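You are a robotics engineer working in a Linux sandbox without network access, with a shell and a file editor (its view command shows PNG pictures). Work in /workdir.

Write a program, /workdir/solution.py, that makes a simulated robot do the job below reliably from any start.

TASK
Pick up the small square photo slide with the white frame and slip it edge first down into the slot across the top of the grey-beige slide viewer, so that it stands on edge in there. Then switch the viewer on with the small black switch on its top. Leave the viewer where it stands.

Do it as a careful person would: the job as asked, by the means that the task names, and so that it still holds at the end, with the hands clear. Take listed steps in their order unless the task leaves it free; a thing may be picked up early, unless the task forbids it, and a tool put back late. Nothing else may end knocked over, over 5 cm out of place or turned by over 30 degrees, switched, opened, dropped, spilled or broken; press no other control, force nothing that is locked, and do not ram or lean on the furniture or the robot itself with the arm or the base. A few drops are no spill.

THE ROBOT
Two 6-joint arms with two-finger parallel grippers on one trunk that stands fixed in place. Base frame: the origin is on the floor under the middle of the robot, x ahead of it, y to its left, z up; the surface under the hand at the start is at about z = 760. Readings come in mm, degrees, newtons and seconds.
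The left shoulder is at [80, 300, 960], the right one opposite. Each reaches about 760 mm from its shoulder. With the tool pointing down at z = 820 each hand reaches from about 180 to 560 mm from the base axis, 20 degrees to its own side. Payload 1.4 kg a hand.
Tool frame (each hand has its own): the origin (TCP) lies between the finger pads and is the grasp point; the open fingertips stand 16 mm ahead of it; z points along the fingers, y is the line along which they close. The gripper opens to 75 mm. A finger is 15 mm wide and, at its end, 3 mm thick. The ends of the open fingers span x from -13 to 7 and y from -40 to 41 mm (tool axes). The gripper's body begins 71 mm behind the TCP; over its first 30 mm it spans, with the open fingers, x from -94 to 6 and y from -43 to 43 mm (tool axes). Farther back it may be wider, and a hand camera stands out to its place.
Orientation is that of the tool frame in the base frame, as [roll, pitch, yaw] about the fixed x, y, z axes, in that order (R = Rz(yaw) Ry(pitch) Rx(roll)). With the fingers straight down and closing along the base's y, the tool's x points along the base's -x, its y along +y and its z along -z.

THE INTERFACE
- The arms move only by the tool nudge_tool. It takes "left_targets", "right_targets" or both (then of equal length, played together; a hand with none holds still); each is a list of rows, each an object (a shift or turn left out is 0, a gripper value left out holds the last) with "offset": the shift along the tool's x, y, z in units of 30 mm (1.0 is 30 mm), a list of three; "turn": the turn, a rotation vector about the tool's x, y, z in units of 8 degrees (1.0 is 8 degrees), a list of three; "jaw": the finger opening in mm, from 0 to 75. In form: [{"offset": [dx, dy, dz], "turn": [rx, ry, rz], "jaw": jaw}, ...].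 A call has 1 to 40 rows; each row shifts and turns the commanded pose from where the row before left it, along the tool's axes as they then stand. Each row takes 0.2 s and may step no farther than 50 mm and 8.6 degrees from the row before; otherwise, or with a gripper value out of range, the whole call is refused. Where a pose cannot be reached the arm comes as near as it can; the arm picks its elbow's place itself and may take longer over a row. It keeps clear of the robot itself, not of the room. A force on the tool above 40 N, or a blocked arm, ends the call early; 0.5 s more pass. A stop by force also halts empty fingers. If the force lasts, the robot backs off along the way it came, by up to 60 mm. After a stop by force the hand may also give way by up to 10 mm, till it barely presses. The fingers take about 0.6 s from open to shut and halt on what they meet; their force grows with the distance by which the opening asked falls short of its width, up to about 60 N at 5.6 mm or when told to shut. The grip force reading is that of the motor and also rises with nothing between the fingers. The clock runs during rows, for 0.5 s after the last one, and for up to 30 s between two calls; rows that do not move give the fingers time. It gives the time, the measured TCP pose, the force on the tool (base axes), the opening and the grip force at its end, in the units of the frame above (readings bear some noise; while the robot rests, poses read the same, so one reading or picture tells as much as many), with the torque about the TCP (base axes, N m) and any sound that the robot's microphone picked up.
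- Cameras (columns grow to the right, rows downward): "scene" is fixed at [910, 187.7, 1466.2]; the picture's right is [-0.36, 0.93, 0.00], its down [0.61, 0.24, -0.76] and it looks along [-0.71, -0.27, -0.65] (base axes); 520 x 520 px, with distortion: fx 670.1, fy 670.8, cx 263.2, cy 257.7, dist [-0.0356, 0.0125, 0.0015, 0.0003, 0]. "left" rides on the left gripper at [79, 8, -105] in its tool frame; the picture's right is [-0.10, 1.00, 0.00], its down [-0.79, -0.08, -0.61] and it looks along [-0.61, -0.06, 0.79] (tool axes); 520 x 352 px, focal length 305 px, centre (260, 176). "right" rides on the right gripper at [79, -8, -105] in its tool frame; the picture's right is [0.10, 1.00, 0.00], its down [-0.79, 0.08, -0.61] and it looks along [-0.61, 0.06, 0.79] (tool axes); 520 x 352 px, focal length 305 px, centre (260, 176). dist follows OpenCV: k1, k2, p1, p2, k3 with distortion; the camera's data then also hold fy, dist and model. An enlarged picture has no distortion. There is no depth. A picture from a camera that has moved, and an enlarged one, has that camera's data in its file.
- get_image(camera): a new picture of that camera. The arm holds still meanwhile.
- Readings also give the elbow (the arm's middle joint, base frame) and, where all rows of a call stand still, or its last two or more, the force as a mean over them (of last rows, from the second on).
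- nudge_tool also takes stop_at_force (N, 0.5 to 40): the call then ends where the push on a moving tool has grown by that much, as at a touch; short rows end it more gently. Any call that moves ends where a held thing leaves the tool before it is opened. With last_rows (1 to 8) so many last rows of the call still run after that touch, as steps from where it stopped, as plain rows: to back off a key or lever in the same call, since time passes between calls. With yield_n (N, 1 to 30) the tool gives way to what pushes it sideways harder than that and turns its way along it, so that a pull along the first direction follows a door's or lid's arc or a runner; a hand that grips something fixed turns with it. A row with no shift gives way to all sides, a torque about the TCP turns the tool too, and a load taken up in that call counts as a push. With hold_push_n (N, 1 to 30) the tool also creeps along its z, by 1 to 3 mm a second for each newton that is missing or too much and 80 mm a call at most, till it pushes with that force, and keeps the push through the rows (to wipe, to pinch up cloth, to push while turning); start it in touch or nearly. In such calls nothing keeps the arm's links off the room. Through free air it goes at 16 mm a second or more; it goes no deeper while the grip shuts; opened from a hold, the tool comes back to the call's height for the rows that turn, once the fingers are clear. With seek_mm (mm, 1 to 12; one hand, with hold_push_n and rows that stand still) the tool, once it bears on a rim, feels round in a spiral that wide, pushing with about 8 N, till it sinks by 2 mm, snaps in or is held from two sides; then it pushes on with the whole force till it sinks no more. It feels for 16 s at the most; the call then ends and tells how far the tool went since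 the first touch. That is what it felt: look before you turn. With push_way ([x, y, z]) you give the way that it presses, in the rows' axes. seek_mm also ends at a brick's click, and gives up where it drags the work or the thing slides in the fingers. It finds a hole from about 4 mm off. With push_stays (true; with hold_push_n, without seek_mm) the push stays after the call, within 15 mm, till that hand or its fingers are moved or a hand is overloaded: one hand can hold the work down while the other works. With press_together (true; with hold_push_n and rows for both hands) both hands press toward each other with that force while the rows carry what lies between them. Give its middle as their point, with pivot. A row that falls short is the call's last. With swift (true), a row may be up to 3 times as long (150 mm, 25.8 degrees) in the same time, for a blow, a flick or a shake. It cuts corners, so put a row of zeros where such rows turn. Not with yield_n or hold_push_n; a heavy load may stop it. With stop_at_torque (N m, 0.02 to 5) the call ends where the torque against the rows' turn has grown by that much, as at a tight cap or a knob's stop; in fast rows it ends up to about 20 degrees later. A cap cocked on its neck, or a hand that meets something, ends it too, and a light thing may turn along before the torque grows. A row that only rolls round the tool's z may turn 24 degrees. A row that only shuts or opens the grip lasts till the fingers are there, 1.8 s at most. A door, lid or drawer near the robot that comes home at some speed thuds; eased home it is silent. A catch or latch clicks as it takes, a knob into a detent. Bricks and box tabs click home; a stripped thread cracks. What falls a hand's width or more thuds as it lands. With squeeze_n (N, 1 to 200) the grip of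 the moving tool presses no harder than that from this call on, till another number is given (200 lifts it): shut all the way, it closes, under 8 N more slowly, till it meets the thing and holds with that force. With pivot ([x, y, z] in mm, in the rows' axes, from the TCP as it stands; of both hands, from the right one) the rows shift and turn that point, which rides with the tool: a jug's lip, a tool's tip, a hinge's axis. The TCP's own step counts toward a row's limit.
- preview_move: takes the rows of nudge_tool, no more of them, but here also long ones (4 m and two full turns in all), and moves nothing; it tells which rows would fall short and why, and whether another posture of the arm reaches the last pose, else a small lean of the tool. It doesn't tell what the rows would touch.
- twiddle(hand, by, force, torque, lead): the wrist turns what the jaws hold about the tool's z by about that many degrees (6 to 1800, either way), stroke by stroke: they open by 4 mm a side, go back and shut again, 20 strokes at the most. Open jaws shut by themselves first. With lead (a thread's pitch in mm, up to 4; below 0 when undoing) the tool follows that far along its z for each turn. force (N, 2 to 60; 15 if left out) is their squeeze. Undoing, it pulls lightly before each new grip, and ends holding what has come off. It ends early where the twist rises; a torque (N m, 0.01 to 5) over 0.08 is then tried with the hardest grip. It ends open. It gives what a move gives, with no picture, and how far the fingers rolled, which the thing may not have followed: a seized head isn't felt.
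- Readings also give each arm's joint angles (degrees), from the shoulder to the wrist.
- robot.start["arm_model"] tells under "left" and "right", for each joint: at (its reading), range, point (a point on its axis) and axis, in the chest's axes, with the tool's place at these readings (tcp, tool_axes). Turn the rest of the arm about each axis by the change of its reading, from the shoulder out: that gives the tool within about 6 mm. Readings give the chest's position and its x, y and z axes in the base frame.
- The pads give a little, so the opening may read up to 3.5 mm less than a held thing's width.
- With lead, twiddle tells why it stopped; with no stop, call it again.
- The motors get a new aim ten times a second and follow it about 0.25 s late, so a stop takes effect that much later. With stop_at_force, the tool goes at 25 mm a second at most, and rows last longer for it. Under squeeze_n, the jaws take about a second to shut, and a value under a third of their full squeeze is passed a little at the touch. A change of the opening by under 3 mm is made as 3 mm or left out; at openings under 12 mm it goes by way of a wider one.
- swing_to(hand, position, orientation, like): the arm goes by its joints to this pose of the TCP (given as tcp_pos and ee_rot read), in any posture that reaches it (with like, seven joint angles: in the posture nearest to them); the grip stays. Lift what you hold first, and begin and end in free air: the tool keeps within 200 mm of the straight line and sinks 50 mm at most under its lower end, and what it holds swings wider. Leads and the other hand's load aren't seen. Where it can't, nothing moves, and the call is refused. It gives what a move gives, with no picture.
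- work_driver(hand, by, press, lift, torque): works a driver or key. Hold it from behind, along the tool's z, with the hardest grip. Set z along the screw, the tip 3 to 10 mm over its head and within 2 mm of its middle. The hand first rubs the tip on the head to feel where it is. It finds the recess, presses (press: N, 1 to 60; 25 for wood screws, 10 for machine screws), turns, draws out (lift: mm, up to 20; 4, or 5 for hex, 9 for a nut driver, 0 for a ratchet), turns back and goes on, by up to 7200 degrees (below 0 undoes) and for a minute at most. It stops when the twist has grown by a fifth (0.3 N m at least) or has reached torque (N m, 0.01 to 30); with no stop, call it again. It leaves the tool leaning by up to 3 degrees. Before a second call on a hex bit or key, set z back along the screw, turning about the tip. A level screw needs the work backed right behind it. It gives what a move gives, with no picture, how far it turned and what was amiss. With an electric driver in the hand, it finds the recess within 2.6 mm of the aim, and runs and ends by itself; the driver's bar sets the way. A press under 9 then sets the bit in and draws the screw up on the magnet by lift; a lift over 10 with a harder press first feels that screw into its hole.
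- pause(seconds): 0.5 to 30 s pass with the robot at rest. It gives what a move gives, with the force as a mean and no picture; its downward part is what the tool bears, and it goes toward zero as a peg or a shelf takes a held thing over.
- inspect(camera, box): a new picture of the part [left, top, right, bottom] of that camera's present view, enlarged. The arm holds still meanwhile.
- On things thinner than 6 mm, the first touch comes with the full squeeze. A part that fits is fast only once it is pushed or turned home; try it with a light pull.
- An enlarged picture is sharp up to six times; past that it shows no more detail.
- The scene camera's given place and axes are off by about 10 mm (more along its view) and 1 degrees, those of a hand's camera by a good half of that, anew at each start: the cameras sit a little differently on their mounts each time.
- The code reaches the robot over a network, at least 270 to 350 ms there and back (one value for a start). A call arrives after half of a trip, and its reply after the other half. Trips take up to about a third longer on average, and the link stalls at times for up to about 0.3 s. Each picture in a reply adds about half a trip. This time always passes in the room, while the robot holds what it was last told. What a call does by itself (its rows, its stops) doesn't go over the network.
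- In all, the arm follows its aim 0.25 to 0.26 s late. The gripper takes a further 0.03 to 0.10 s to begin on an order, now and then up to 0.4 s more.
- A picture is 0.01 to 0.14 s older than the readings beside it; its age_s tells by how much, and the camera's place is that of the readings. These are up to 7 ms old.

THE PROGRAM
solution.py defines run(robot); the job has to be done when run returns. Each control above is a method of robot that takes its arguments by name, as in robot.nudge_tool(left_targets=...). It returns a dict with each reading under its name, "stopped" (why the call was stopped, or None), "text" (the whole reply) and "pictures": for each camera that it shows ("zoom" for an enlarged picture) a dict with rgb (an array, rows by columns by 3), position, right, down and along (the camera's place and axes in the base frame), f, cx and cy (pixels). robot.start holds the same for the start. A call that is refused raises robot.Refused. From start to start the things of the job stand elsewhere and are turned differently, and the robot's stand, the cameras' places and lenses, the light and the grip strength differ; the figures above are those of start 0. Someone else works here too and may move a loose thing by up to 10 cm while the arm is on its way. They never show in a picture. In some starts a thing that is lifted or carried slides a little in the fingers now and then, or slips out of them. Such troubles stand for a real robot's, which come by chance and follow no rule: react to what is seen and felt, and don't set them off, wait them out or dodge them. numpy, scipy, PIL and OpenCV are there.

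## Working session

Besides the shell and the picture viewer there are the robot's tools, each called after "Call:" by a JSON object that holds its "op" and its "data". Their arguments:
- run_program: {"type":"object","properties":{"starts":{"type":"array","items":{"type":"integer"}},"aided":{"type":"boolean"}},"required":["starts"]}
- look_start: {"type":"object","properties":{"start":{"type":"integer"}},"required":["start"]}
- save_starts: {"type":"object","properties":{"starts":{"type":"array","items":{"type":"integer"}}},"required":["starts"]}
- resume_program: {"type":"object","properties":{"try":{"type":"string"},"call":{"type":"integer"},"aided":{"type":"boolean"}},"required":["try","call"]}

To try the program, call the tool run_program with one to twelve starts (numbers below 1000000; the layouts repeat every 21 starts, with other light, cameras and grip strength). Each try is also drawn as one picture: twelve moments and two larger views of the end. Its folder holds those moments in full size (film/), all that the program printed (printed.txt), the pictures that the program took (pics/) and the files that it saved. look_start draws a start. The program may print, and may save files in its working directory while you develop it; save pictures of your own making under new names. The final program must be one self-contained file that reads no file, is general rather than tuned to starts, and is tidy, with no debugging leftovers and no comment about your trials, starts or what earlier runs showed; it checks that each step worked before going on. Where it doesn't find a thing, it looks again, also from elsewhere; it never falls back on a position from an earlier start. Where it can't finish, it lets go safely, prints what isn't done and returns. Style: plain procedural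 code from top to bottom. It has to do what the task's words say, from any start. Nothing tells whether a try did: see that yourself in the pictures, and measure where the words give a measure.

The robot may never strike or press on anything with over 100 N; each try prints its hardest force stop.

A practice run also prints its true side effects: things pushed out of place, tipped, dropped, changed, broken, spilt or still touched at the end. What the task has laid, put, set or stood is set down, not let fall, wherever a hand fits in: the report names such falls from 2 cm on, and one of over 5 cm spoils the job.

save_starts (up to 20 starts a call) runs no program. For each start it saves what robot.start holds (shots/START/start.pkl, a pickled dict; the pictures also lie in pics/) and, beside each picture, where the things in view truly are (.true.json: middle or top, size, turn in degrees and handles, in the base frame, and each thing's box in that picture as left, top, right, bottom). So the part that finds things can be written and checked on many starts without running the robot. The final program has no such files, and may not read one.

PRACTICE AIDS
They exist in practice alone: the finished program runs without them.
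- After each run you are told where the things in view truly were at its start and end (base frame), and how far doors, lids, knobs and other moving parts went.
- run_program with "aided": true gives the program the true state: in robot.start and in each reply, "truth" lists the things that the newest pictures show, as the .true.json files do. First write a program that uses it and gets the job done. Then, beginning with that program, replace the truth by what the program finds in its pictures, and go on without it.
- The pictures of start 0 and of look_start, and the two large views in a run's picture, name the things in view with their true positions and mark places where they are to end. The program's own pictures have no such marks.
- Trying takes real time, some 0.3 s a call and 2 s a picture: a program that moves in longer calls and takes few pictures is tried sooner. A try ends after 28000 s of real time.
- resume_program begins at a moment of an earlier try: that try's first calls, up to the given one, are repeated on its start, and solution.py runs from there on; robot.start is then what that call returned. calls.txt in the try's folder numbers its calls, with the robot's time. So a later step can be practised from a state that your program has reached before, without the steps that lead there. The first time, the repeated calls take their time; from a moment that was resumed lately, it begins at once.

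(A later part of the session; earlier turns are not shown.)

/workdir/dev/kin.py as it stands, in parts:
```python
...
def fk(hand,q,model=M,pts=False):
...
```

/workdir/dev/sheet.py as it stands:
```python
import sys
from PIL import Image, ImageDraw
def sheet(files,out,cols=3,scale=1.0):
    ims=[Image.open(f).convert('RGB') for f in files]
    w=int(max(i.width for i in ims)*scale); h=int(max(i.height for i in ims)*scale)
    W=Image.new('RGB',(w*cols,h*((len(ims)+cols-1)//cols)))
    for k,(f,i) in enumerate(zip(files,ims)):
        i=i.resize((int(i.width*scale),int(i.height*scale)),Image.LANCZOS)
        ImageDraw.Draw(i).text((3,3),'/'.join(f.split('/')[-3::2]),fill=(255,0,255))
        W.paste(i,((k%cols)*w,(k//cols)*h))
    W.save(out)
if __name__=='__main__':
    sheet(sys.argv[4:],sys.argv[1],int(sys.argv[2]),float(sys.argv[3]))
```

View /workdir/pics/a.png

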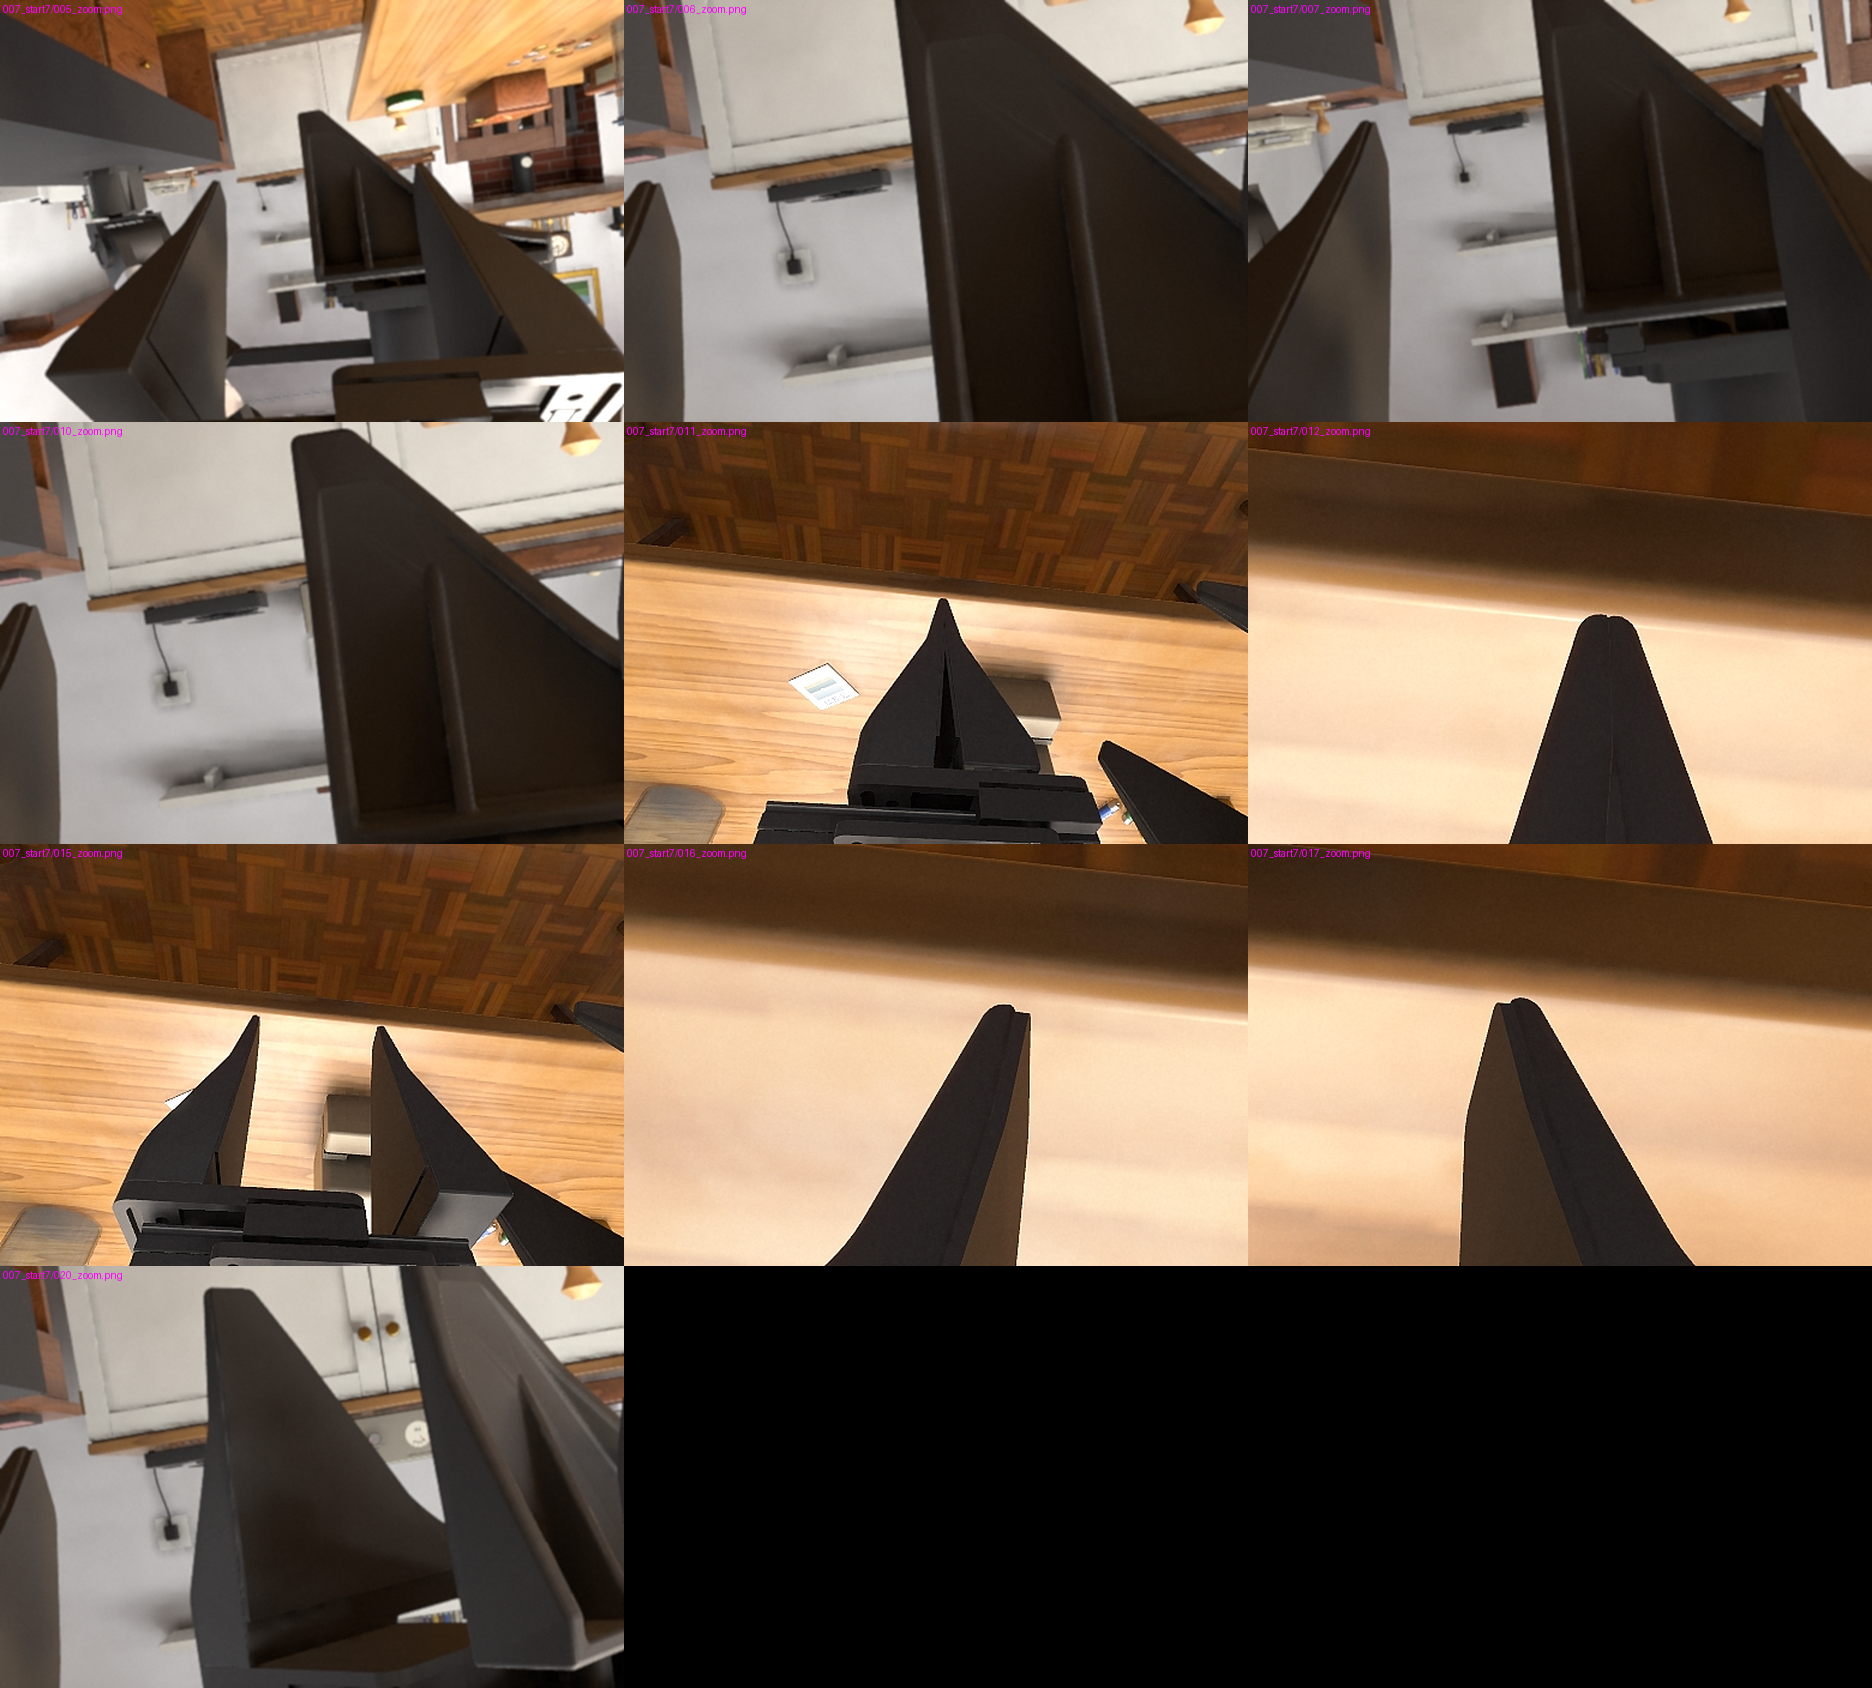

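```bash
cd /workdir/dev; cat > t3.py <<'EOF'
from kin import *
import sys
np.set_printoptions(precision=2,suppress=True,linewidth=200)
L=pickle.load(open('../runs/007_start7/log.pkl','rb'))
model=pickle.load(open('../shots/7/start.pkl','rb'))['arm_model']
idx=[0,1,3,4,5,6]
def jac(h,q):
    p,R=fk(h,q,model); J=[]
    for i in idx:
        q2=np.array(q,float); q2[i]+=.01; p2,R2=fk(h,q2,model)
        J.append(np.r_[p2-p,np.degrees(Rot.from_matrix(R2@R.T).as_rotvec())]/.01)
    return np.array(J).T
prev=None
for e in L:
    if e[0]!='go' or e[1]!='right': continue
    h=e[1]; pc,Rc=e[2]; r=e[3]
    p=np.array(r[h+'_tcp_pos']); R=Rot.from_euler('xyz',r[h+'_ee_rot'],degrees=True).as_matrix(); q=np.array(r[h+'_joint angles'])
    pf,Rf=fk(h,q,model)
    d=np.linalg.solve(jac(h,q),np.r_[pc-p,np.degrees(Rot.from_matrix(Rc@R.T).as_rotvec())])
    if prev is not None and r['time']<66: print('dq',(q-prev)[idx].round(1),'cmd-q',d,'fkerr',(pf-p).round(1))
    prev=q
EOF
python3 t3.py | head -48
```

```text
dq [ 0.1  0.2 -0.2  0.2  0.1  0.1] cmd-q [-0.09  0.5  -0.62  0.2  -0.06  0.01] fkerr [-0.2  0.2  0.2]
dq [0. 0. 0. 0. 0. 0.] cmd-q [-0.1   0.48 -0.6   0.19 -0.06 -0.  ] fkerr [-0.2  0.1  0.2]
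dq [ 0.   0.   0.  -0.1  0.2  0. ] cmd-q [-0.09  0.44 -0.52  0.23 -0.12  0.01] fkerr [-0.1 -0.2  0. ]
dq [-2.6 -5.9  9.5 -3.  -0.1 46.8] cmd-q [-0.26 -0.55  0.23  0.03 -0.13  0.44] fkerr [-0.2 -0.2 -0.6]
dq [  2.2   5.7  -9.4   2.9  -0.1 -46.3] cmd-q [ 0.28  0.7  -0.63  0.29 -0.03 -0.42] fkerr [-0.   0.  -0.2]
dq [ 15.3  -7.1  27.4 -61.6  40.2  -0.3] cmd-q [ 0.26  0.57  0.72 -0.49  0.44 -0.64] fkerr [ 0.1  0.2 -0.3]
dq [ 0.   0.3  0.4 -0.7  0.1 -0.9] cmd-q [0.07 0.47 0.12 0.12 0.22 0.05] fkerr [-0.4  0.1 -0.5]
dq [-0.2  0.1  0.  -0.1  0.  -0.4] cmd-q [-0.08  0.56 -0.12  0.03 -0.02  0.03] fkerr [ 0.1 -0.4 -0.4]
dq [-0.1  0.4  0.   0.   0.  -0.1] cmd-q [-0.18  0.4  -0.46  0.1  -0.12  0.04] fkerr [-0.2 -0.3 -0.5]
dq [ 0.   0.2 -0.2 -0.1  0.  -0.2] cmd-q [-0.38  0.4  -0.56  0.03 -0.3  -0.01] fkerr [-0.1  0.2 -0.1]
dq [-0.4  0.1 -0.1 -0.1 -0.1 -0.3] cmd-q [-0.3   0.51 -0.71 -0.03 -0.41 -0.03] fkerr [ 0.3 -0.2 -0.2]
dq [-0.4  0.4 -0.5 -0.1 -0.2 -0.4] cmd-q [-0.39  0.54 -0.87  0.03 -0.5  -0.01] fkerr [ 0.5 -0.2  0.1]
dq [0.2 0.  0.  0.  0.  0. ] cmd-q [-0.04  0.19 -0.3   0.17 -0.11  0.42] fkerr [ 0.2  0.  -0.4]
dq [0.1 0.  0.  0.  0.  0.2] cmd-q [ 0.03 -0.14  0.17  0.1  -0.03  0.39] fkerr [ 0.1 -0.5 -0.4]
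dq [0.2 0.  0.1 0.  0.  0.2] cmd-q [ 0.14 -0.26  0.16  0.4   0.14  0.5 ] fkerr [-0.1  0.2 -0.3]
dq [0.3 0.  0.3 0.  0.1 0.3] cmd-q [ 0.1  -0.49  0.18  0.42  0.28  0.47] fkerr [-0.1  0.2 -0.2]
dq [ 0.1 -0.1  0.2  0.   0.   0.1] cmd-q [ 0.17 -0.71  0.32  0.34  0.29  0.47] fkerr [0.3 0.3 0.4]
dq [ 0.1 -0.1  0.3  0.   0.1  0.1] cmd-q [ 0.29 -0.76  0.22  0.63  0.43  0.69] fkerr [ 0.4 -0.2  0. ]
dq [ 0.4 -0.1  0.2  0.   0.2  0.4] cmd-q [ 0.2  -0.9   0.43  0.56  0.26  0.52] fkerr [-0.3  0.3 -0.4]
dq [ 0.2 -0.3  0.2  0.2  0.2  0.2] cmd-q [ 0.26 -0.74  0.41  0.56  0.4   0.59] fkerr [-0.1  0.1 -0.3]
dq [ 0.3 -0.2  0.5  0.   0.2  0.3] cmd-q [ 0.19 -0.75  0.22  0.71  0.33  0.57] fkerr [-0.2 -0.2 -0.7]
dq [ 0.1 -0.1  0.1  0.   0.1  0.2] cmd-q [ 0.29 -0.9   0.33  0.81  0.4   0.67] fkerr [ 0.2 -0.2 -0.1]
dq [ 0.6 -0.5  0.8  0.1  0.3  0.5] cmd-q [ 0.28 -0.81  0.11  0.94  0.39  0.66] fkerr [-0.5  0.1 -0.5]
dq [-1.1  0.1 -0.8 -0.1 -0.3 -1.1] cmd-q [-0.18  0.33 -0.74  0.38 -0.2   0.27] fkerr [ 0.3 -0.2  0.1]
dq [ 0.1  0.2 -0.4  0.   0.   0. ] cmd-q [-0.07  0.44 -0.81  0.67 -0.2   0.38] fkerr [-0.   0.2 -0.1]
dq [ 0.1  0.3 -0.6  0.1  0.   0. ] cmd-q [ 0.03  0.43 -0.64  0.84 -0.02  0.6 ] fkerr [-0.1 -0.  -0.2]
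dq [ 0.1  0.4 -0.5  0.2  0.   0.1] cmd-q [ 0.12  0.34 -0.66  1.01  0.03  0.69] fkerr [-0.3  0.2 -0.2]
dq [ 0.   0.3 -0.6  0.4  0.   0.1] cmd-q [ 0.24  0.41 -0.67  1.01  0.26  0.8 ] fkerr [ 0.3 -0.1 -0.1]
dq [ 0.1  0.2 -0.3  0.1  0.   0.2] cmd-q [ 0.35  0.38 -0.66  0.99  0.21  0.66] fkerr [-0.2  0.2  0.1]
dq [ 0.4  0.5 -0.9  0.7  0.2  0.4] cmd-q [ 0.29  0.53 -0.74  0.86  0.31  0.59] fkerr [-0.  -0.   0.1]
dq [-0.1  0.   0.  -0.1  0.   0. ] cmd-q [ 0.08 -0.07  0.18  0.39  0.17  0.38] fkerr [0.  0.2 0.3]
dq [-0.1  0.   0.5 -0.2  0.  -0.1] cmd-q [-0.01 -0.4   0.13  0.42 -0.02  0.21] fkerr [-0.1  0.1  0.3]
dq [-0.1 -0.1  0.6 -0.2  0.  -0.1] cmd-q [-0.18 -0.63  0.06  0.23 -0.17  0.14] fkerr [ 0.4 -0.2  0.3]
dq [-0.1 -0.1  0.5 -0.3  0.  -0.2] cmd-q [-0.2  -0.8   0.1   0.2  -0.17  0.19] fkerr [ 0.1 -0.3 -0.1]
dq [-0.1 -0.4  0.4 -0.1 -0.1 -0.1] cmd-q [-0.27 -0.68  0.06  0.12 -0.34  0.09] fkerr [-0.1  0.3  0. ]
dq [-0.3 -0.1  0.5 -0.5  0.  -0.3] cmd-q [-0.11 -0.86  0.17  0.21 -0.32  0.2 ] fkerr [-0.3 -0.1 -0.5]
dq [-0.2 -0.4  0.4 -0.1 -0.1 -0.2] cmd-q [-0.11 -0.8   0.18  0.13 -0.33  0.26] fkerr [-0.3 -0.1 -0.2]
dq [-0.2 -0.2  0.4 -0.2 -0.1 -0.1] cmd-q [-0.18 -0.82  0.27 -0.05 -0.46  0.13] fkerr [ 0.1 -0.3 -0.8]
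dq [-0.1 -0.3  0.4 -0.3 -0.1 -0.2] cmd-q [-0.2  -0.88  0.35 -0.09 -0.48  0.12] fkerr [-0.1  0.2 -0.3]
dq [-0.2 -0.3  0.4 -0.2 -0.1 -0.2] cmd-q [-0.17 -0.91  0.39 -0.   -0.38  0.2 ] fkerr [-0.3 -0.3 -0.2]
dq [-0.4 -0.8  1.2 -0.7 -0.3 -0.3] cmd-q [-0.2  -0.63  0.08  0.04 -0.37  0.08] fkerr [ 0.1 -0.2 -0.5]
dq [ 0.6  0.4 -2.   1.1  0.2  0.7] cmd-q [ 0.32  0.78 -0.86  0.89  0.17  0.6 ] fkerr [ 0.2 -0.2 -0.1]
dq [ 0.   0.   0.   0.2 -0.1 -0.1] cmd-q [ 0.3   0.52 -1.01  1.02  0.21  0.62] fkerr [ 0.4 -0.1 -0. ]
dq [ 0.1  0.  -0.2  0.5  0.   0. ] cmd-q [ 0.27  0.26 -0.88  0.8   0.18  0.56] fkerr [-0.2  0.2 -0.3]
dq [ 0.   0.  -0.3  0.3  0.   0. ] cmd-q [ 0.32  0.08 -0.89  1.03  0.22  0.61] fkerr [-0.2  0.7 -0.2]
```

```bash
cd /workdir/dev; cat > t4.py <<'EOF'
import pickle, numpy as np
from scipy.spatial.transform import Rotation as Rot
np.set_printoptions(precision=2,suppress=True,linewidth=200)
for s in range(0,40,3):
    d=pickle.load(open(f'../shots/{s}/start.pkl','rb'))
    o=[]
    for h in ['left','right']:
        p=np.array(d[h+'_tcp_pos']); R=Rot.from_euler('xyz',d[h+'_ee_rot'],degrees=True).as_matrix(); c=d['pictures'][h]
        o.append(f"{R.T@(c['position']-p)} {R.T@c['along']} f{c['f']} {c['cx']} {c['cy']} {c['rgb'].shape[:2]} {c.get('dist')}")
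    c=d['pictures']['scene']
    print(s,*o,c['position'],c['f'],c['rgb'].shape[:2],c.get('model'))
EOF
python3 t4.py; cd ..; python3 dev/sheet.py pics/a.png 5 0.75 $(for s in $(seq 1 25); do echo shots/$s/pics/000_right.png; done)
```

```text
0 [  80.06    7.73 -104.9 ] [-0.61 -0.06  0.79] f305.2 260.0 176.0 (352, 520) None [  79.03   -6.97 -104.13] [-0.61  0.06  0.79] f305.2 260.0 176.0 (352, 520) None [ 910.   187.7 1466.2] 670.1 (520, 520) radial
3 [  79.7     7.72 -105.01] [-0.61 -0.06  0.79] f305.2 260.0 176.0 (352, 520) None [  79.08   -7.34 -104.29] [-0.61  0.06  0.79] f305.2 260.0 176.0 (352, 520) None [ 483.2  561.8 1559.2] 670.1 (520, 520) radial
6 [  79.49    7.39 -105.21] [-0.61 -0.06  0.79] f305.2 260.0 176.0 (352, 520) None [  78.85   -7.41 -104.02] [-0.61  0.06  0.79] f305.2 260.0 176.0 (352, 520) None [ 356.5  486.8 1573.4] 670.1 (520, 520) radial
9 [  79.86    7.95 -105.08] [-0.61 -0.06  0.79] f305.2 260.0 176.0 (352, 520) None [  79.07   -7.33 -104.25] [-0.61  0.06  0.79] f305.2 260.0 176.0 (352, 520) None [ 563.4 -597.  1474.5] 554.7 (520, 520) radial
12 [  79.54    7.67 -105.27] [-0.61 -0.06  0.79] f305.2 260.0 176.0 (352, 520) None [  78.98   -7.27 -104.01] [-0.61  0.06  0.79] f305.2 260.0 176.0 (352, 520) None [ 316.3  530.3 1596.3] 582.1 (520, 520) radial
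15 [  79.73    7.98 -105.19] [-0.61 -0.06  0.79] f305.2 260.0 176.0 (352, 520) None [  78.83   -7.18 -104.15] [-0.61  0.06  0.79] f305.2 260.0 176.0 (352, 520) None [ 523.   523.6 1515.3] 670.1 (520, 520) radial
18 [  79.63    7.61 -105.4 ] [-0.61 -0.06  0.79] f305.2 260.0 176.0 (352, 520) None [  77.19   -7.27 -101.52] [-0.61  0.06  0.79] f305.2 260.0 176.0 (352, 520) None [ 542.7 -533.3 1492.3] 670.1 (520, 520) radial
21 [  79.73    7.65 -105.31] [-0.61 -0.06  0.79] f305.2 260.0 176.0 (352, 520) None [  78.73   -7.3  -104.19] [-0.61  0.06  0.79] f305.2 260.0 176.0 (352, 520) None [ 251.8 -736.3 1814. ] 670.1 (520, 520) radial
24 [  79.75    7.73 -105.23] [-0.61 -0.06  0.79] f305.2 260.0 176.0 (352, 520) None [  78.72   -7.35 -104.1 ] [-0.61  0.06  0.79] f305.2 260.0 176.0 (352, 520) None [ 175.8  475.7 1633.4] 620.6 (520, 520) radial
27 [  79.73    7.87 -105.14] [-0.61 -0.06  0.79] f305.2 260.0 176.0 (352, 520) None [  75.92   -7.07 -100.  ] [-0.61  0.06  0.79] f305.2 260.0 176.0 (352, 520) None [ 244.7  465.5 1591.5] 616.2 (520, 520) radial
30 [  79.97    7.61 -105.11] [-0.61 -0.06  0.79] f305.2 260.0 176.0 (352, 520) None [  79.28   -7.33 -103.95] [-0.61  0.06  0.79] f305.2 260.0 176.0 (352, 520) None [ 563.4 -603.2 1466.3] 552.2 (520, 520) radial
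33 [  79.94    7.87 -104.97] [-0.61 -0.06  0.79] f305.2 260.0 176.0 (352, 520) None [  78.96   -6.95 -104.15] [-0.61  0.06  0.79] f305.2 260.0 176.0 (352, 520) None [ 343.4  461.9 1651.9] 670.1 (520, 520) radial
36 [  79.52    7.48 -105.56] [-0.61 -0.06  0.79] f305.2 260.0 176.0 (352, 520) None [  79.01   -7.34 -104.19] [-0.61  0.06  0.79] f305.2 260.0 176.0 (352, 520) None [ 576.2 -392.7 1606.9] 666.2 (520, 520) radial
39 [  79.63    8.01 -105.2 ] [-0.61 -0.06  0.79] f305.2 260.0 176.0 (352, 520) None [  79.03   -7.22 -104.18] [-0.61  0.06  0.79] f305.2 260.0 176.0 (352, 520) None [ -40.   352.7 1566.1] 670.1 (520, 520) radial
```

View /workdir/pics/a.png

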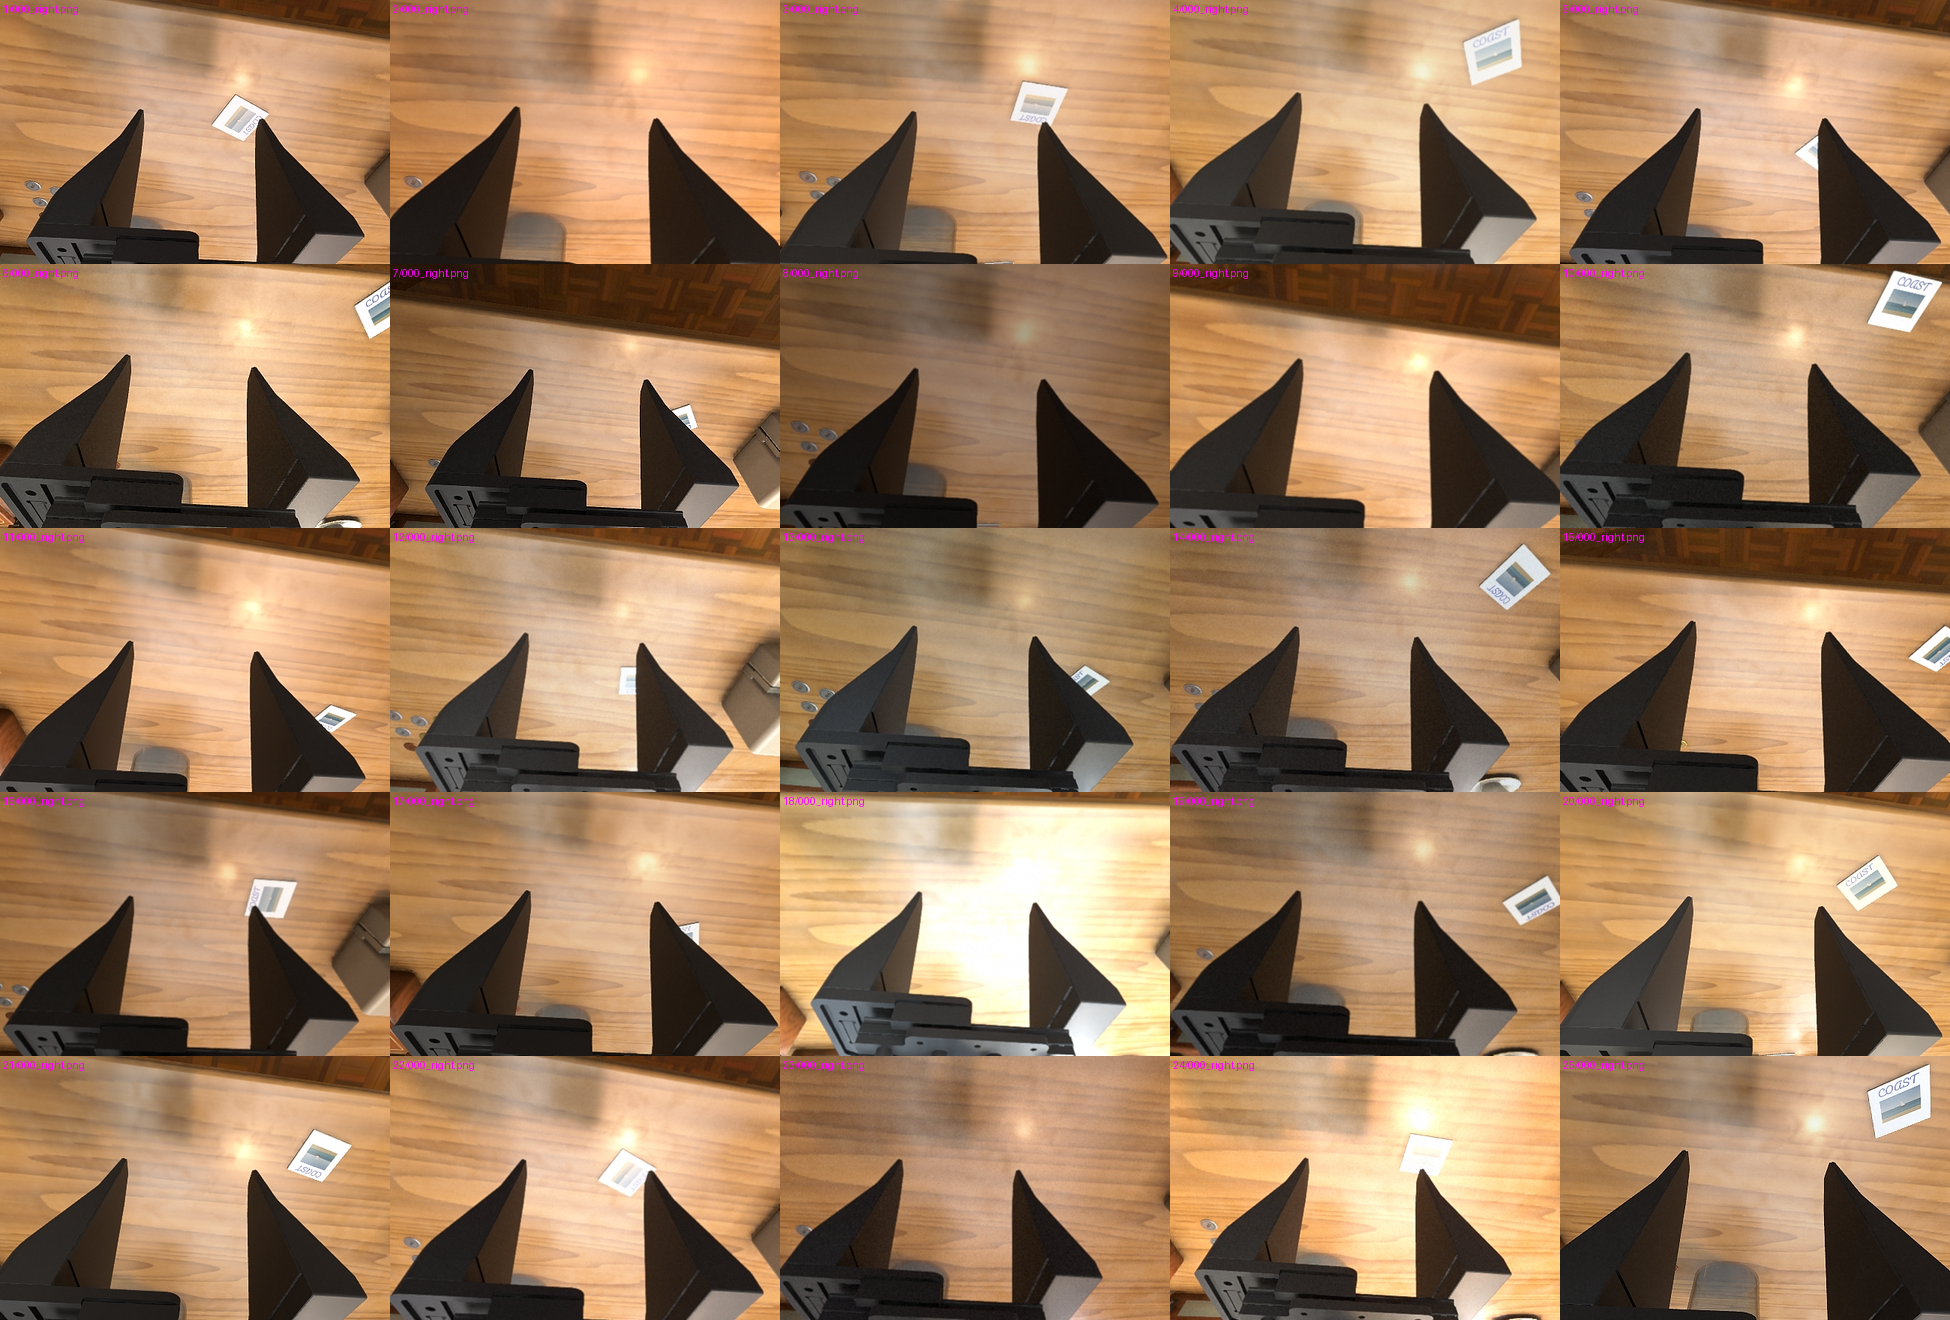

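```bash
cd /workdir; cat > dev/p1_motion.py <<'EOF'
import cv2
import numpy as np
from scipy.spatial.transform import Rotation

UP = np.array([0.0, 0.0, 1.0])
TABLE = 760.0
DEAD_BAND = np.array([0.25, 0.6, 0.45, 0.45, 0.35, 0.35])


class Setback(Exception):
    """A step did not work out; the text says what was seen or felt."""


# ---------------------------------------------------------------- poses

def turn(degrees):
    return Rotation.from_rotvec(degrees, degrees=True).as_matrix()


def turn_of(matrix):
    return Rotation.from_matrix(matrix[:3, :3]).as_rotvec(degrees=True)


def pose(place=(0, 0, 0), axes=np.eye(3)):
    result = np.eye(4)
    result[:3, :3], result[:3, 3] = axes, place
    return result


def carry(frame, points):
    return np.asarray(points, float) @ frame[:3, :3].T + frame[:3, 3]


def shifted(frame, by):
    return pose(by) @ frame


def gap(start, goal):
    """Shift (mm) and turn (degrees) from one pose to another, in base axes."""
    return np.r_[goal[:3, 3] - start[:3, 3], turn_of(goal[:3, :3] @ start[:3, :3].T)]


def stepped(start, step):
    return pose(start[:3, 3] + step[:3], turn(step[3:]) @ start[:3, :3])


def unit(vectors):
    return vectors / np.maximum(np.linalg.norm(vectors, axis=-1, keepdims=True), 1e-9)


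def leaning(heading, lean):
    """Tool axes with the camera's side toward the heading and the fingers leaning that way."""
    return turn([0, 0, heading]) @ turn([0, -lean, 0]) @ np.diag([1.0, -1.0, -1.0])


def levelling(up):
    """The least turn that makes this direction vertical."""
    axis = np.cross(up, UP)
    return turn(unit(axis) * np.degrees(np.arctan2(np.linalg.norm(axis), up[2])))


# ---------------------------------------------------------------- arms

def make_arm(robot, hand):
    model = robot.start["arm_model"][hand]
    used = np.linalg.norm(model["axis"], axis=1) > 0.5
    chest = pose(robot.start["chest position"], np.array(robot.start["chest axes"]).T)
    arm = {"robot": robot, "hand": hand, "side": 1 if hand == "left" else -1,
           "home": np.array(model["at"])[used], "range": np.array(model["range"])[used],
           "points": carry(chest, model["point"])[used],
           "axes": unit(np.array(model["axis"])[used] @ chest[:3, :3].T),
           "tool": chest @ pose(model["tcp"], turn(turn_of(np.array(model["tool_axes"]).T))),
           "tilt": np.eye(3), "sag": np.zeros(6)}
    arm["joints"] = arm["aim"] = arm["home"]
    take_readings(arm, robot.start)
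    arm["aim"] = arm["joints"]
    arm["eye"] = np.linalg.inv(arm["read"]) @ camera_pose(robot.start["pictures"][hand])
    return arm


def forward(arm, joints):
    """Tool pose at these joint angles, and its change per degree of each joint."""
    chain, points, axes = np.eye(4), [], []
    turns = turn(arm["axes"] * (joints - arm["home"])[:, None])
    for point, axis, rotation in zip(arm["points"], arm["axes"], turns):
        points.append(carry(chain, point))
        axes.append(chain[:3, :3] @ axis)
        chain = chain @ pose(point - rotation @ point, rotation)
    tool = chain @ arm["tool"]
    return tool, np.c_[np.radians(np.cross(axes, tool[:3, 3] - points)), axes].T


def solve(arm, goal, joints, margin=2.0):
    """Joint angles for a pose as the motors read it, or None out of reach."""
    weight = np.array([1, 1, 1, 4, 4, 4.0])
    low, high = arm["range"][:, 0] + margin, arm["range"][:, 1] - margin
    for _ in range(30):
        tool, slope = forward(arm, joints)
        miss, slope = gap(tool, goal) * weight, slope * weight[:, None]
        if np.abs(miss).max() < 0.01:
            return joints
        step = np.linalg.solve(slope.T @ slope + 0.01 * np.eye(6), slope.T @ miss)
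        joints = np.clip(joints + step / max(1.0, np.abs(step).max() / 20), low, high)
    return None


def take_readings(arm, reply):
    hand = arm["hand"]
    axes = Rotation.from_euler("xyz", reply[hand + "_ee_rot"], degrees=True).as_matrix()
    arm["read"] = pose(reply[hand + "_tcp_pos"], axes)
    arm["jaw"] = reply[hand + "_grip_width"]
    arm["force"] = np.array(reply[hand + "_contact_force"])
    arm["reply"] = reply
    joints = solve(arm, arm["read"], arm["joints"], margin=-10.0)
    arm["joints"] = arm["joints"] if joints is None else joints


def tool_pose(arm):
    """The tool's pose: its reading, righted by the tilt that the camera last measured."""
    return pose(arm["read"][:3, 3], arm["tilt"] @ arm["read"][:3, :3])


def joints_for(arm, goal, near=None, margin=2.0):
    as_read = pose(goal[:3, 3], arm["tilt"].T @ goal[:3, :3])
    return solve(arm, as_read, arm["joints"] if near is None else near, margin)


def play(arm, aims, jaw=None, **options):
    """Send a list of joint aims as rows; True if nothing ended the call early."""
    before, last, rows = arm["joints"], forward(arm, arm["aim"])[0], []
    for aim in aims:
        goal = forward(arm, aim)[0]
        whole, start = gap(last, goal), last
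        count = int(max(np.linalg.norm(whole[:3]) / 45, np.linalg.norm(whole[3:]) / 8.3)) + 1
        for part in range(1, count + 1):
            here = stepped(start, whole * part / count)
            step = np.linalg.inv(last) @ here
            rows.append({"offset": (step[:3, 3] / 30).tolist(), "turn": (turn_of(step) / 8).tolist()})
            last = here
    if jaw is not None:
        rows[0]["jaw"] = float(jaw)
    for first in range(0, len(rows), 40):
        reply = arm["robot"].nudge_tool(**{arm["hand"] + "_targets": rows[first:first + 40]}, **options)
        take_readings(arm, reply)
        if reply["stopped"] or "out of reach" in reply["text"]:
            arm["aim"] = arm["joints"] + arm["sag"]
            return False
    arm["aim"] = aims[-1]
    lag = arm["aim"] - arm["joints"]
    moved = arm["joints"] - before
    sag = np.where(np.abs(moved) > 0.12, lag - DEAD_BAND * np.sign(moved), arm["sag"])
    arm["sag"] = np.clip(sag, lag - 1.3 * DEAD_BAND, lag + 1.3 * DEAD_BAND)
    return True


def follow(arm, path, jaw=None, **options):
    """Go through a list of joint angles, leading each joint by its friction's dead band."""
    aims, last = [], arm["joints"]
    lead = arm["aim"] - arm["joints"] - arm["sag"]
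    for joints in path:
        way = np.clip((joints - last) / 0.06, -1, 1)
        lead = lead + np.abs(way) * (DEAD_BAND * np.sign(way) - lead)
        if not aims:
            aims.append(last + arm["sag"] + lead)
        aims.append(joints + arm["sag"] + lead)
        last = joints
    low, high = arm["range"][:, 0] + 0.5, arm["range"][:, 1] - 0.5
    return play(arm, [np.clip(aim, low, high) for aim in aims], jaw, **options)


def line(arm, start, goal, joints, pace):
    """Joint angles along a straight line, pace mm apart, or None if it leaves the reach."""
    whole, path = gap(start, goal), []
    count = int(max(np.linalg.norm(whole[:3]) / pace, np.linalg.norm(whole[3:]) / 6)) + 1
    for part in range(1, count + 1):
        joints = joints_for(arm, stepped(start, whole * part / count), joints, margin=0.5)
        if joints is None:
            return None
        path.append(joints)
    return path


def glide(arm, goal, pace=20.0, jaw=None, **options):
    path = line(arm, tool_pose(arm), goal, arm["joints"], pace)
    if path is None:
        raise Setback("a pose is out of the arm's reach")
    return follow(arm, path, jaw, **options)


def settle(arm, goal, pace=10.0, within=0.6):
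    """Glide to a pose and correct until the readings agree with it."""
    for _ in range(5):
        if not glide(arm, goal, pace):
            return False
        miss = gap(tool_pose(arm), goal)
        if np.abs(miss[:3]).max() < within and np.abs(miss[3:]).max() < 0.35:
            break
    return True


def sweep(start, goal):
    count = int(np.abs(goal - start).max() / 5) + 1
    return [start + (goal - start) * part / count for part in range(1, count + 1)]


def camera_pose(picture):
    axes = np.c_[picture["right"], picture["down"], picture["along"]]
    return pose(picture["position"], turn(turn_of(axes)))
EOF
cat > dev/e2.py <<'EOF'

import pickle
LOG=[]
def snap(arm,box,tag):
    r=arm['robot'].inspect(camera=arm['hand'],box=[float(b) for b in box])
    LOG.append(dict(tag=tag,hand=arm['hand'],pic=r['pictures']['zoom'],read=arm['read'].copy(),eye=arm['eye'].copy(),jaw=arm['jaw'],joints=arm['joints'],truth=r.get('truth')))
def far(arm,T):
    q=joints_for(arm,T)
    if q is None: q=joints_for(arm,T,arm['home'])
    if q is None: print('unreachable',T[:3,3]); return False
    path=sweep(arm['joints'],q)
    follow(arm,path); return True
def run(robot):
    np.set_printoptions(precision=1,suppress=True)
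    arms={h:make_arm(robot,h) for h in ['left','right']}
    T={t['name']:t for t in robot.start['truth']}
    LOG.append(dict(tag='start',truth=robot.start['truth']))
    v=np.array(T['slide viewer']['centre'])*[1,1,0]+[-22,0,760]
    s=np.array(T['photo slide']['centre']); yaw=T['photo slide']['yaw']
    FULL=[0,0,520,352]
    for h,a in arms.items(): snap(a,[130,88,390,264],'tips')
    far(arms['left'],pose([300,380,930],leaning(180,0)))
    a=arms['right']
    for y in (-150,0):
        far(a,pose([360,y,915],leaning(180,-3))); snap(a,FULL,'survey')
    far(a,pose(v+[-55,0,135],leaning(180,-25))); snap(a,FULL,'v25')
    far(a,pose(v+[-45,0,135],leaning(180,-45))); snap(a,FULL,'v45')
    for z in (125,112):
        g=pose(v+[-28,0,z],leaning(180,-60))
        for i in range(4):
            glide(a,g,10); print(gap(tool_pose(a),g)[:3],end=' ')
        print()
        snap(a,FULL,'v60'); snap(a,[100,0,420,217],'v60z')
    far(a,pose(v+[-70,-50,170],leaning(180,-35)))
    far(a,pose([400,-200,930],leaning(130,0)))
    best=None
    for lean in (30,25,15,0,-15):
        for k in range(4):
            az=yaw+90*k; R=leaning(az,lean); d=turn([0,0,az])@[1,0,0]
            g=pose(s-15*d-16*R[:,2]+[0,0,100 if np.linalg.norm((s-v)[:2])<170 else 70],R)
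            q=joints_for(a,g,a['home'])
            if q is not None and (best is None or (lean==best[2] and np.abs(q-a['home']).max()<best[0])): best=(np.abs(q-a['home']).max(),g,lean,az)
    print('lean',best[2:])
    g=best[1]
    far(a,shifted(g,[0,0,20])) ; far(a,g); snap(a,FULL,'s1'); snap(a,[130,30,390,206],'s1z')
    if np.linalg.norm((s-v)[:2])>=170:
        settle(a,shifted(g,[0,0,-40])); snap(a,FULL,'s2'); snap(a,[130,30,390,206],'s2z')
    pickle.dump(LOG,open('log.pkl','wb'))
EOF
cat dev/p1_motion.py dev/e2.py > solution.py
```

```text
(no output)
```

Call:
{"op": "run_program", "data": {"starts": [18,24], "aided": true}}

```text
start 18: the program ran to its end; ended at 36 s after 29 calls; force stops 0; side effects: none; picture: runs/008_start18/film.png
truly, at the start (base frame, mm): photo slide middle [376.0, 10.0, 761.0], turned 31.0 degrees; slide viewer switch middle [519.0, 45.0, 849.0], turned to -0.0 degrees (shut 0.0, open 24.0); battery tester button middle [670.0, 330.0, 784.0], slid to -0.0 (shut 0.0, open 2.0); rechargeable battery middle [680.0, 270.0, 767.0], turned 90.0 degrees; slide viewer middle [493.0, 20.0, 802.0], turned 90.0 degrees; rechargeable battery middle [680.0, 230.0, 767.0], turned -105.0 degrees; battery tester middle [690.0, 350.0, 773.0], turned -90.0 degrees; lantern crank middle [480.0, 710.0, 794.0], turned to 0.0 degrees (shut 0.0, open 360.0)
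truly, at the end (base frame, mm): photo slide middle [376.0, 10.0, 761.0], turned 31.0 degrees; slide viewer slot top [471.0, 20.0, 782.0], turned 90.0 degrees; slide viewer switch middle [519.0, 45.0, 849.0], turned to -0.0 degrees (shut 0.0, open 24.0); slide viewer middle [493.0, 20.0, 802.0], turned 90.0 degrees; rechargeable battery middle [680.0, 230.0, 767.0], turned -105.0 degrees; battery tester button middle [670.0, 330.0, 784.0], slid to -0.0 (shut 0.0, open 2.0); lantern crank middle [480.0, 710.0, 794.0], turned to 0.0 degrees (shut 0.0, open 360.0); rechargeable battery middle [680.0, 270.0, 767.0], turned 90.0 degrees; battery tester middle [690.0, 350.0, 773.0], turned -90.0 degrees; lantern switch middle [431.0, 780.0, 809.0], turned to -0.0 degrees (shut 0.0, open 24.0)
truly, parts that move: slide viewer switch turns from 0 (shut) to 24 (open) degrees: -0 at the start, -0 to -0 on the way, -0 at the end; battery tester button slides from 0 (shut) to 2 (open) mm: -0 at the start, -0 to -0 on the way, -0 at the end; lantern crank turns from 0 (shut) to 360 (open) degrees: 0 at the start, 0 to 0 on the way, 0 at the end; lantern switch turns from 0 (shut) to 24 (open) degrees: -0 at the start, -0 to -0 on the way, -0 at the end
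[-0.1  1.2 -2.3] [ 2.2  2.  11.3] [-2.5 -0.9 -0.8] [3.1 2.3 3. ] 
[-1.1  0.3 -1.5] [ 0.9 -2.5 -0.4] [0.  2.7 1.6] [-1.6 -3.6 -4. ] 
lean (30, 121.0)

start 24: the program ran to its end; ended at 48 s after 36 calls; force stops 0; side effects: none; picture: runs/008_start24/film.png
truly, at the start (base frame, mm): photo slide middle [444.0, -229.0, 761.0], turned -96.0 degrees; slide viewer slot top [421.0, 20.0, 782.0], turned 90.0 degrees; slide viewer switch middle [469.0, 45.0, 849.0], turned to -0.0 degrees (shut 0.0, open 24.0); battery tester button middle [620.0, 330.0, 784.0], slid to -0.0 (shut 0.0, open 2.0); rechargeable battery middle [630.0, 270.0, 767.0], turned 90.0 degrees; rechargeable battery middle [630.0, 230.0, 767.0], turned -105.0 degrees; battery tester middle [640.0, 350.0, 773.0], turned -90.0 degrees; coin middle [590.0, -460.0, 761.0], turned -30.0 degrees; slide viewer middle [443.0, 20.0, 802.0], turned 90.0 degrees; coin middle [595.0, -496.0, 761.0], turned -30.0 degrees; coin middle [630.0, -460.0, 761.0], turned -30.0 degrees; money jar lid middle [699.0, -370.0, 898.0], turned to -0.0 degrees (shut 0.0, open 110.0); counting money jar middle [705.0, -370.0, 830.0], turned -90.0 degrees; coin middle [585.0, -532.0, 761.0], turned -30.0 degrees; coin middle [638.0, -496.0, 761.0], turned -30.0 degrees; coin middle [671.0, -460.0, 761.0], turned -30.0 degrees
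truly, at the end (base frame, mm): photo slide middle [444.0, -229.0, 761.0], turned -96.0 degrees; slide viewer slot top [421.0, 20.0, 782.0], turned 90.0 degrees; slide viewer switch middle [469.0, 45.0, 849.0], turned to -0.0 degrees (shut 0.0, open 24.0); slide viewer middle [443.0, 20.0, 802.0], turned 90.0 degrees; coin middle [590.0, -460.0, 761.0], turned -30.0 degrees; counting money jar middle [705.0, -370.0, 830.0], turned -90.0 degrees; money jar lid middle [699.0, -370.0, 898.0], turned to -0.0 degrees (shut 0.0, open 110.0); coin middle [630.0, -460.0, 761.0], turned -30.0 degrees; coin middle [595.0, -496.0, 761.0], turned -30.0 degrees; coin middle [671.0, -460.0, 761.0], turned -30.0 degrees; money jar zero button middle [730.0, -370.0, 909.0], slid to -0.0 (shut 0.0, open 2.0); coin middle [638.0, -496.0, 761.0], turned -30.0 degrees; coin middle [585.0, -532.0, 761.0], turned -30.0 degrees; battery tester button middle [620.0, 330.0, 784.0], slid to -0.0 (shut 0.0, open 2.0); coin middle [680.0, -496.0, 761.0], turned -30.0 degrees; coin middle [629.0, -532.0, 761.0], turned -30.0 degrees
truly, parts that move: slide viewer switch turns from 0 (shut) to 24 (open) degrees: -0 at the start, -0 to -0 on the way, -0 at the end; battery tester button slides from 0 (shut) to 2 (open) mm: -0 at the start, -0 to -0 on the way, -0 at the end; money jar lid turns from 0 (shut) to 110 (open) degrees: -0 at the start, -0 to -0 on the way, -0 at the end; money jar zero button slides from 0 (shut) to 2 (open) mm: -0 at the start, -0 to -0 on the way, -0 at the end
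[ 0.4 -0.6 -2. ] [-0.4  0.8  1. ] [ 1.  -0.3  0.1] [-1.3  0.7 -0.4] 
[ 0.3 -1.1  0.9] [-0.4  1.3 -0.2] [-0.3 -1.7 -1.7] [-0.7  1.   1.2] 
lean (30, -96.0)
```

```bash
cd /workdir; cat > dev/e3.py <<'EOF'

import pickle
def run(robot):
    a=make_arm(robot,'right'); LOG=[]
    q=joints_for(a,pose([400,-100,900],leaning(165,-60)))
    play(a,sweep(a['joints'],q))
    rng=np.random.default_rng(1)
    def step(aim,n,tag,hold=0):
        q0=a['joints']; a0=a['aim']
        play(a,[a0+(aim-a0)*(i+1)/n for i in range(n)]+[aim]*hold)
        LOG.append((tag,n,a0,q0,a['aim'],a['joints']))
    for n in (1,5):
      for sg in ([1,1,1,1,1,1],[1,1,-1,-1,1,-1]):
        sg=np.array(sg)
        for d in [.2]*10+[-.2]*16+[.2]*6:
            step(a['aim']+d*sg,n,'stair')
    for n in (1,3,8):
        for i in range(14):
            step(q+rng.uniform(-1.5,1.5,6),n,'rand')
            if i%4==0: step(a['aim'],3,'hold')
    pickle.dump(LOG,open('log.pkl','wb'))
EOF
cat dev/p1_motion.py dev/e3.py > solution.py
```

```text
(no output)
```

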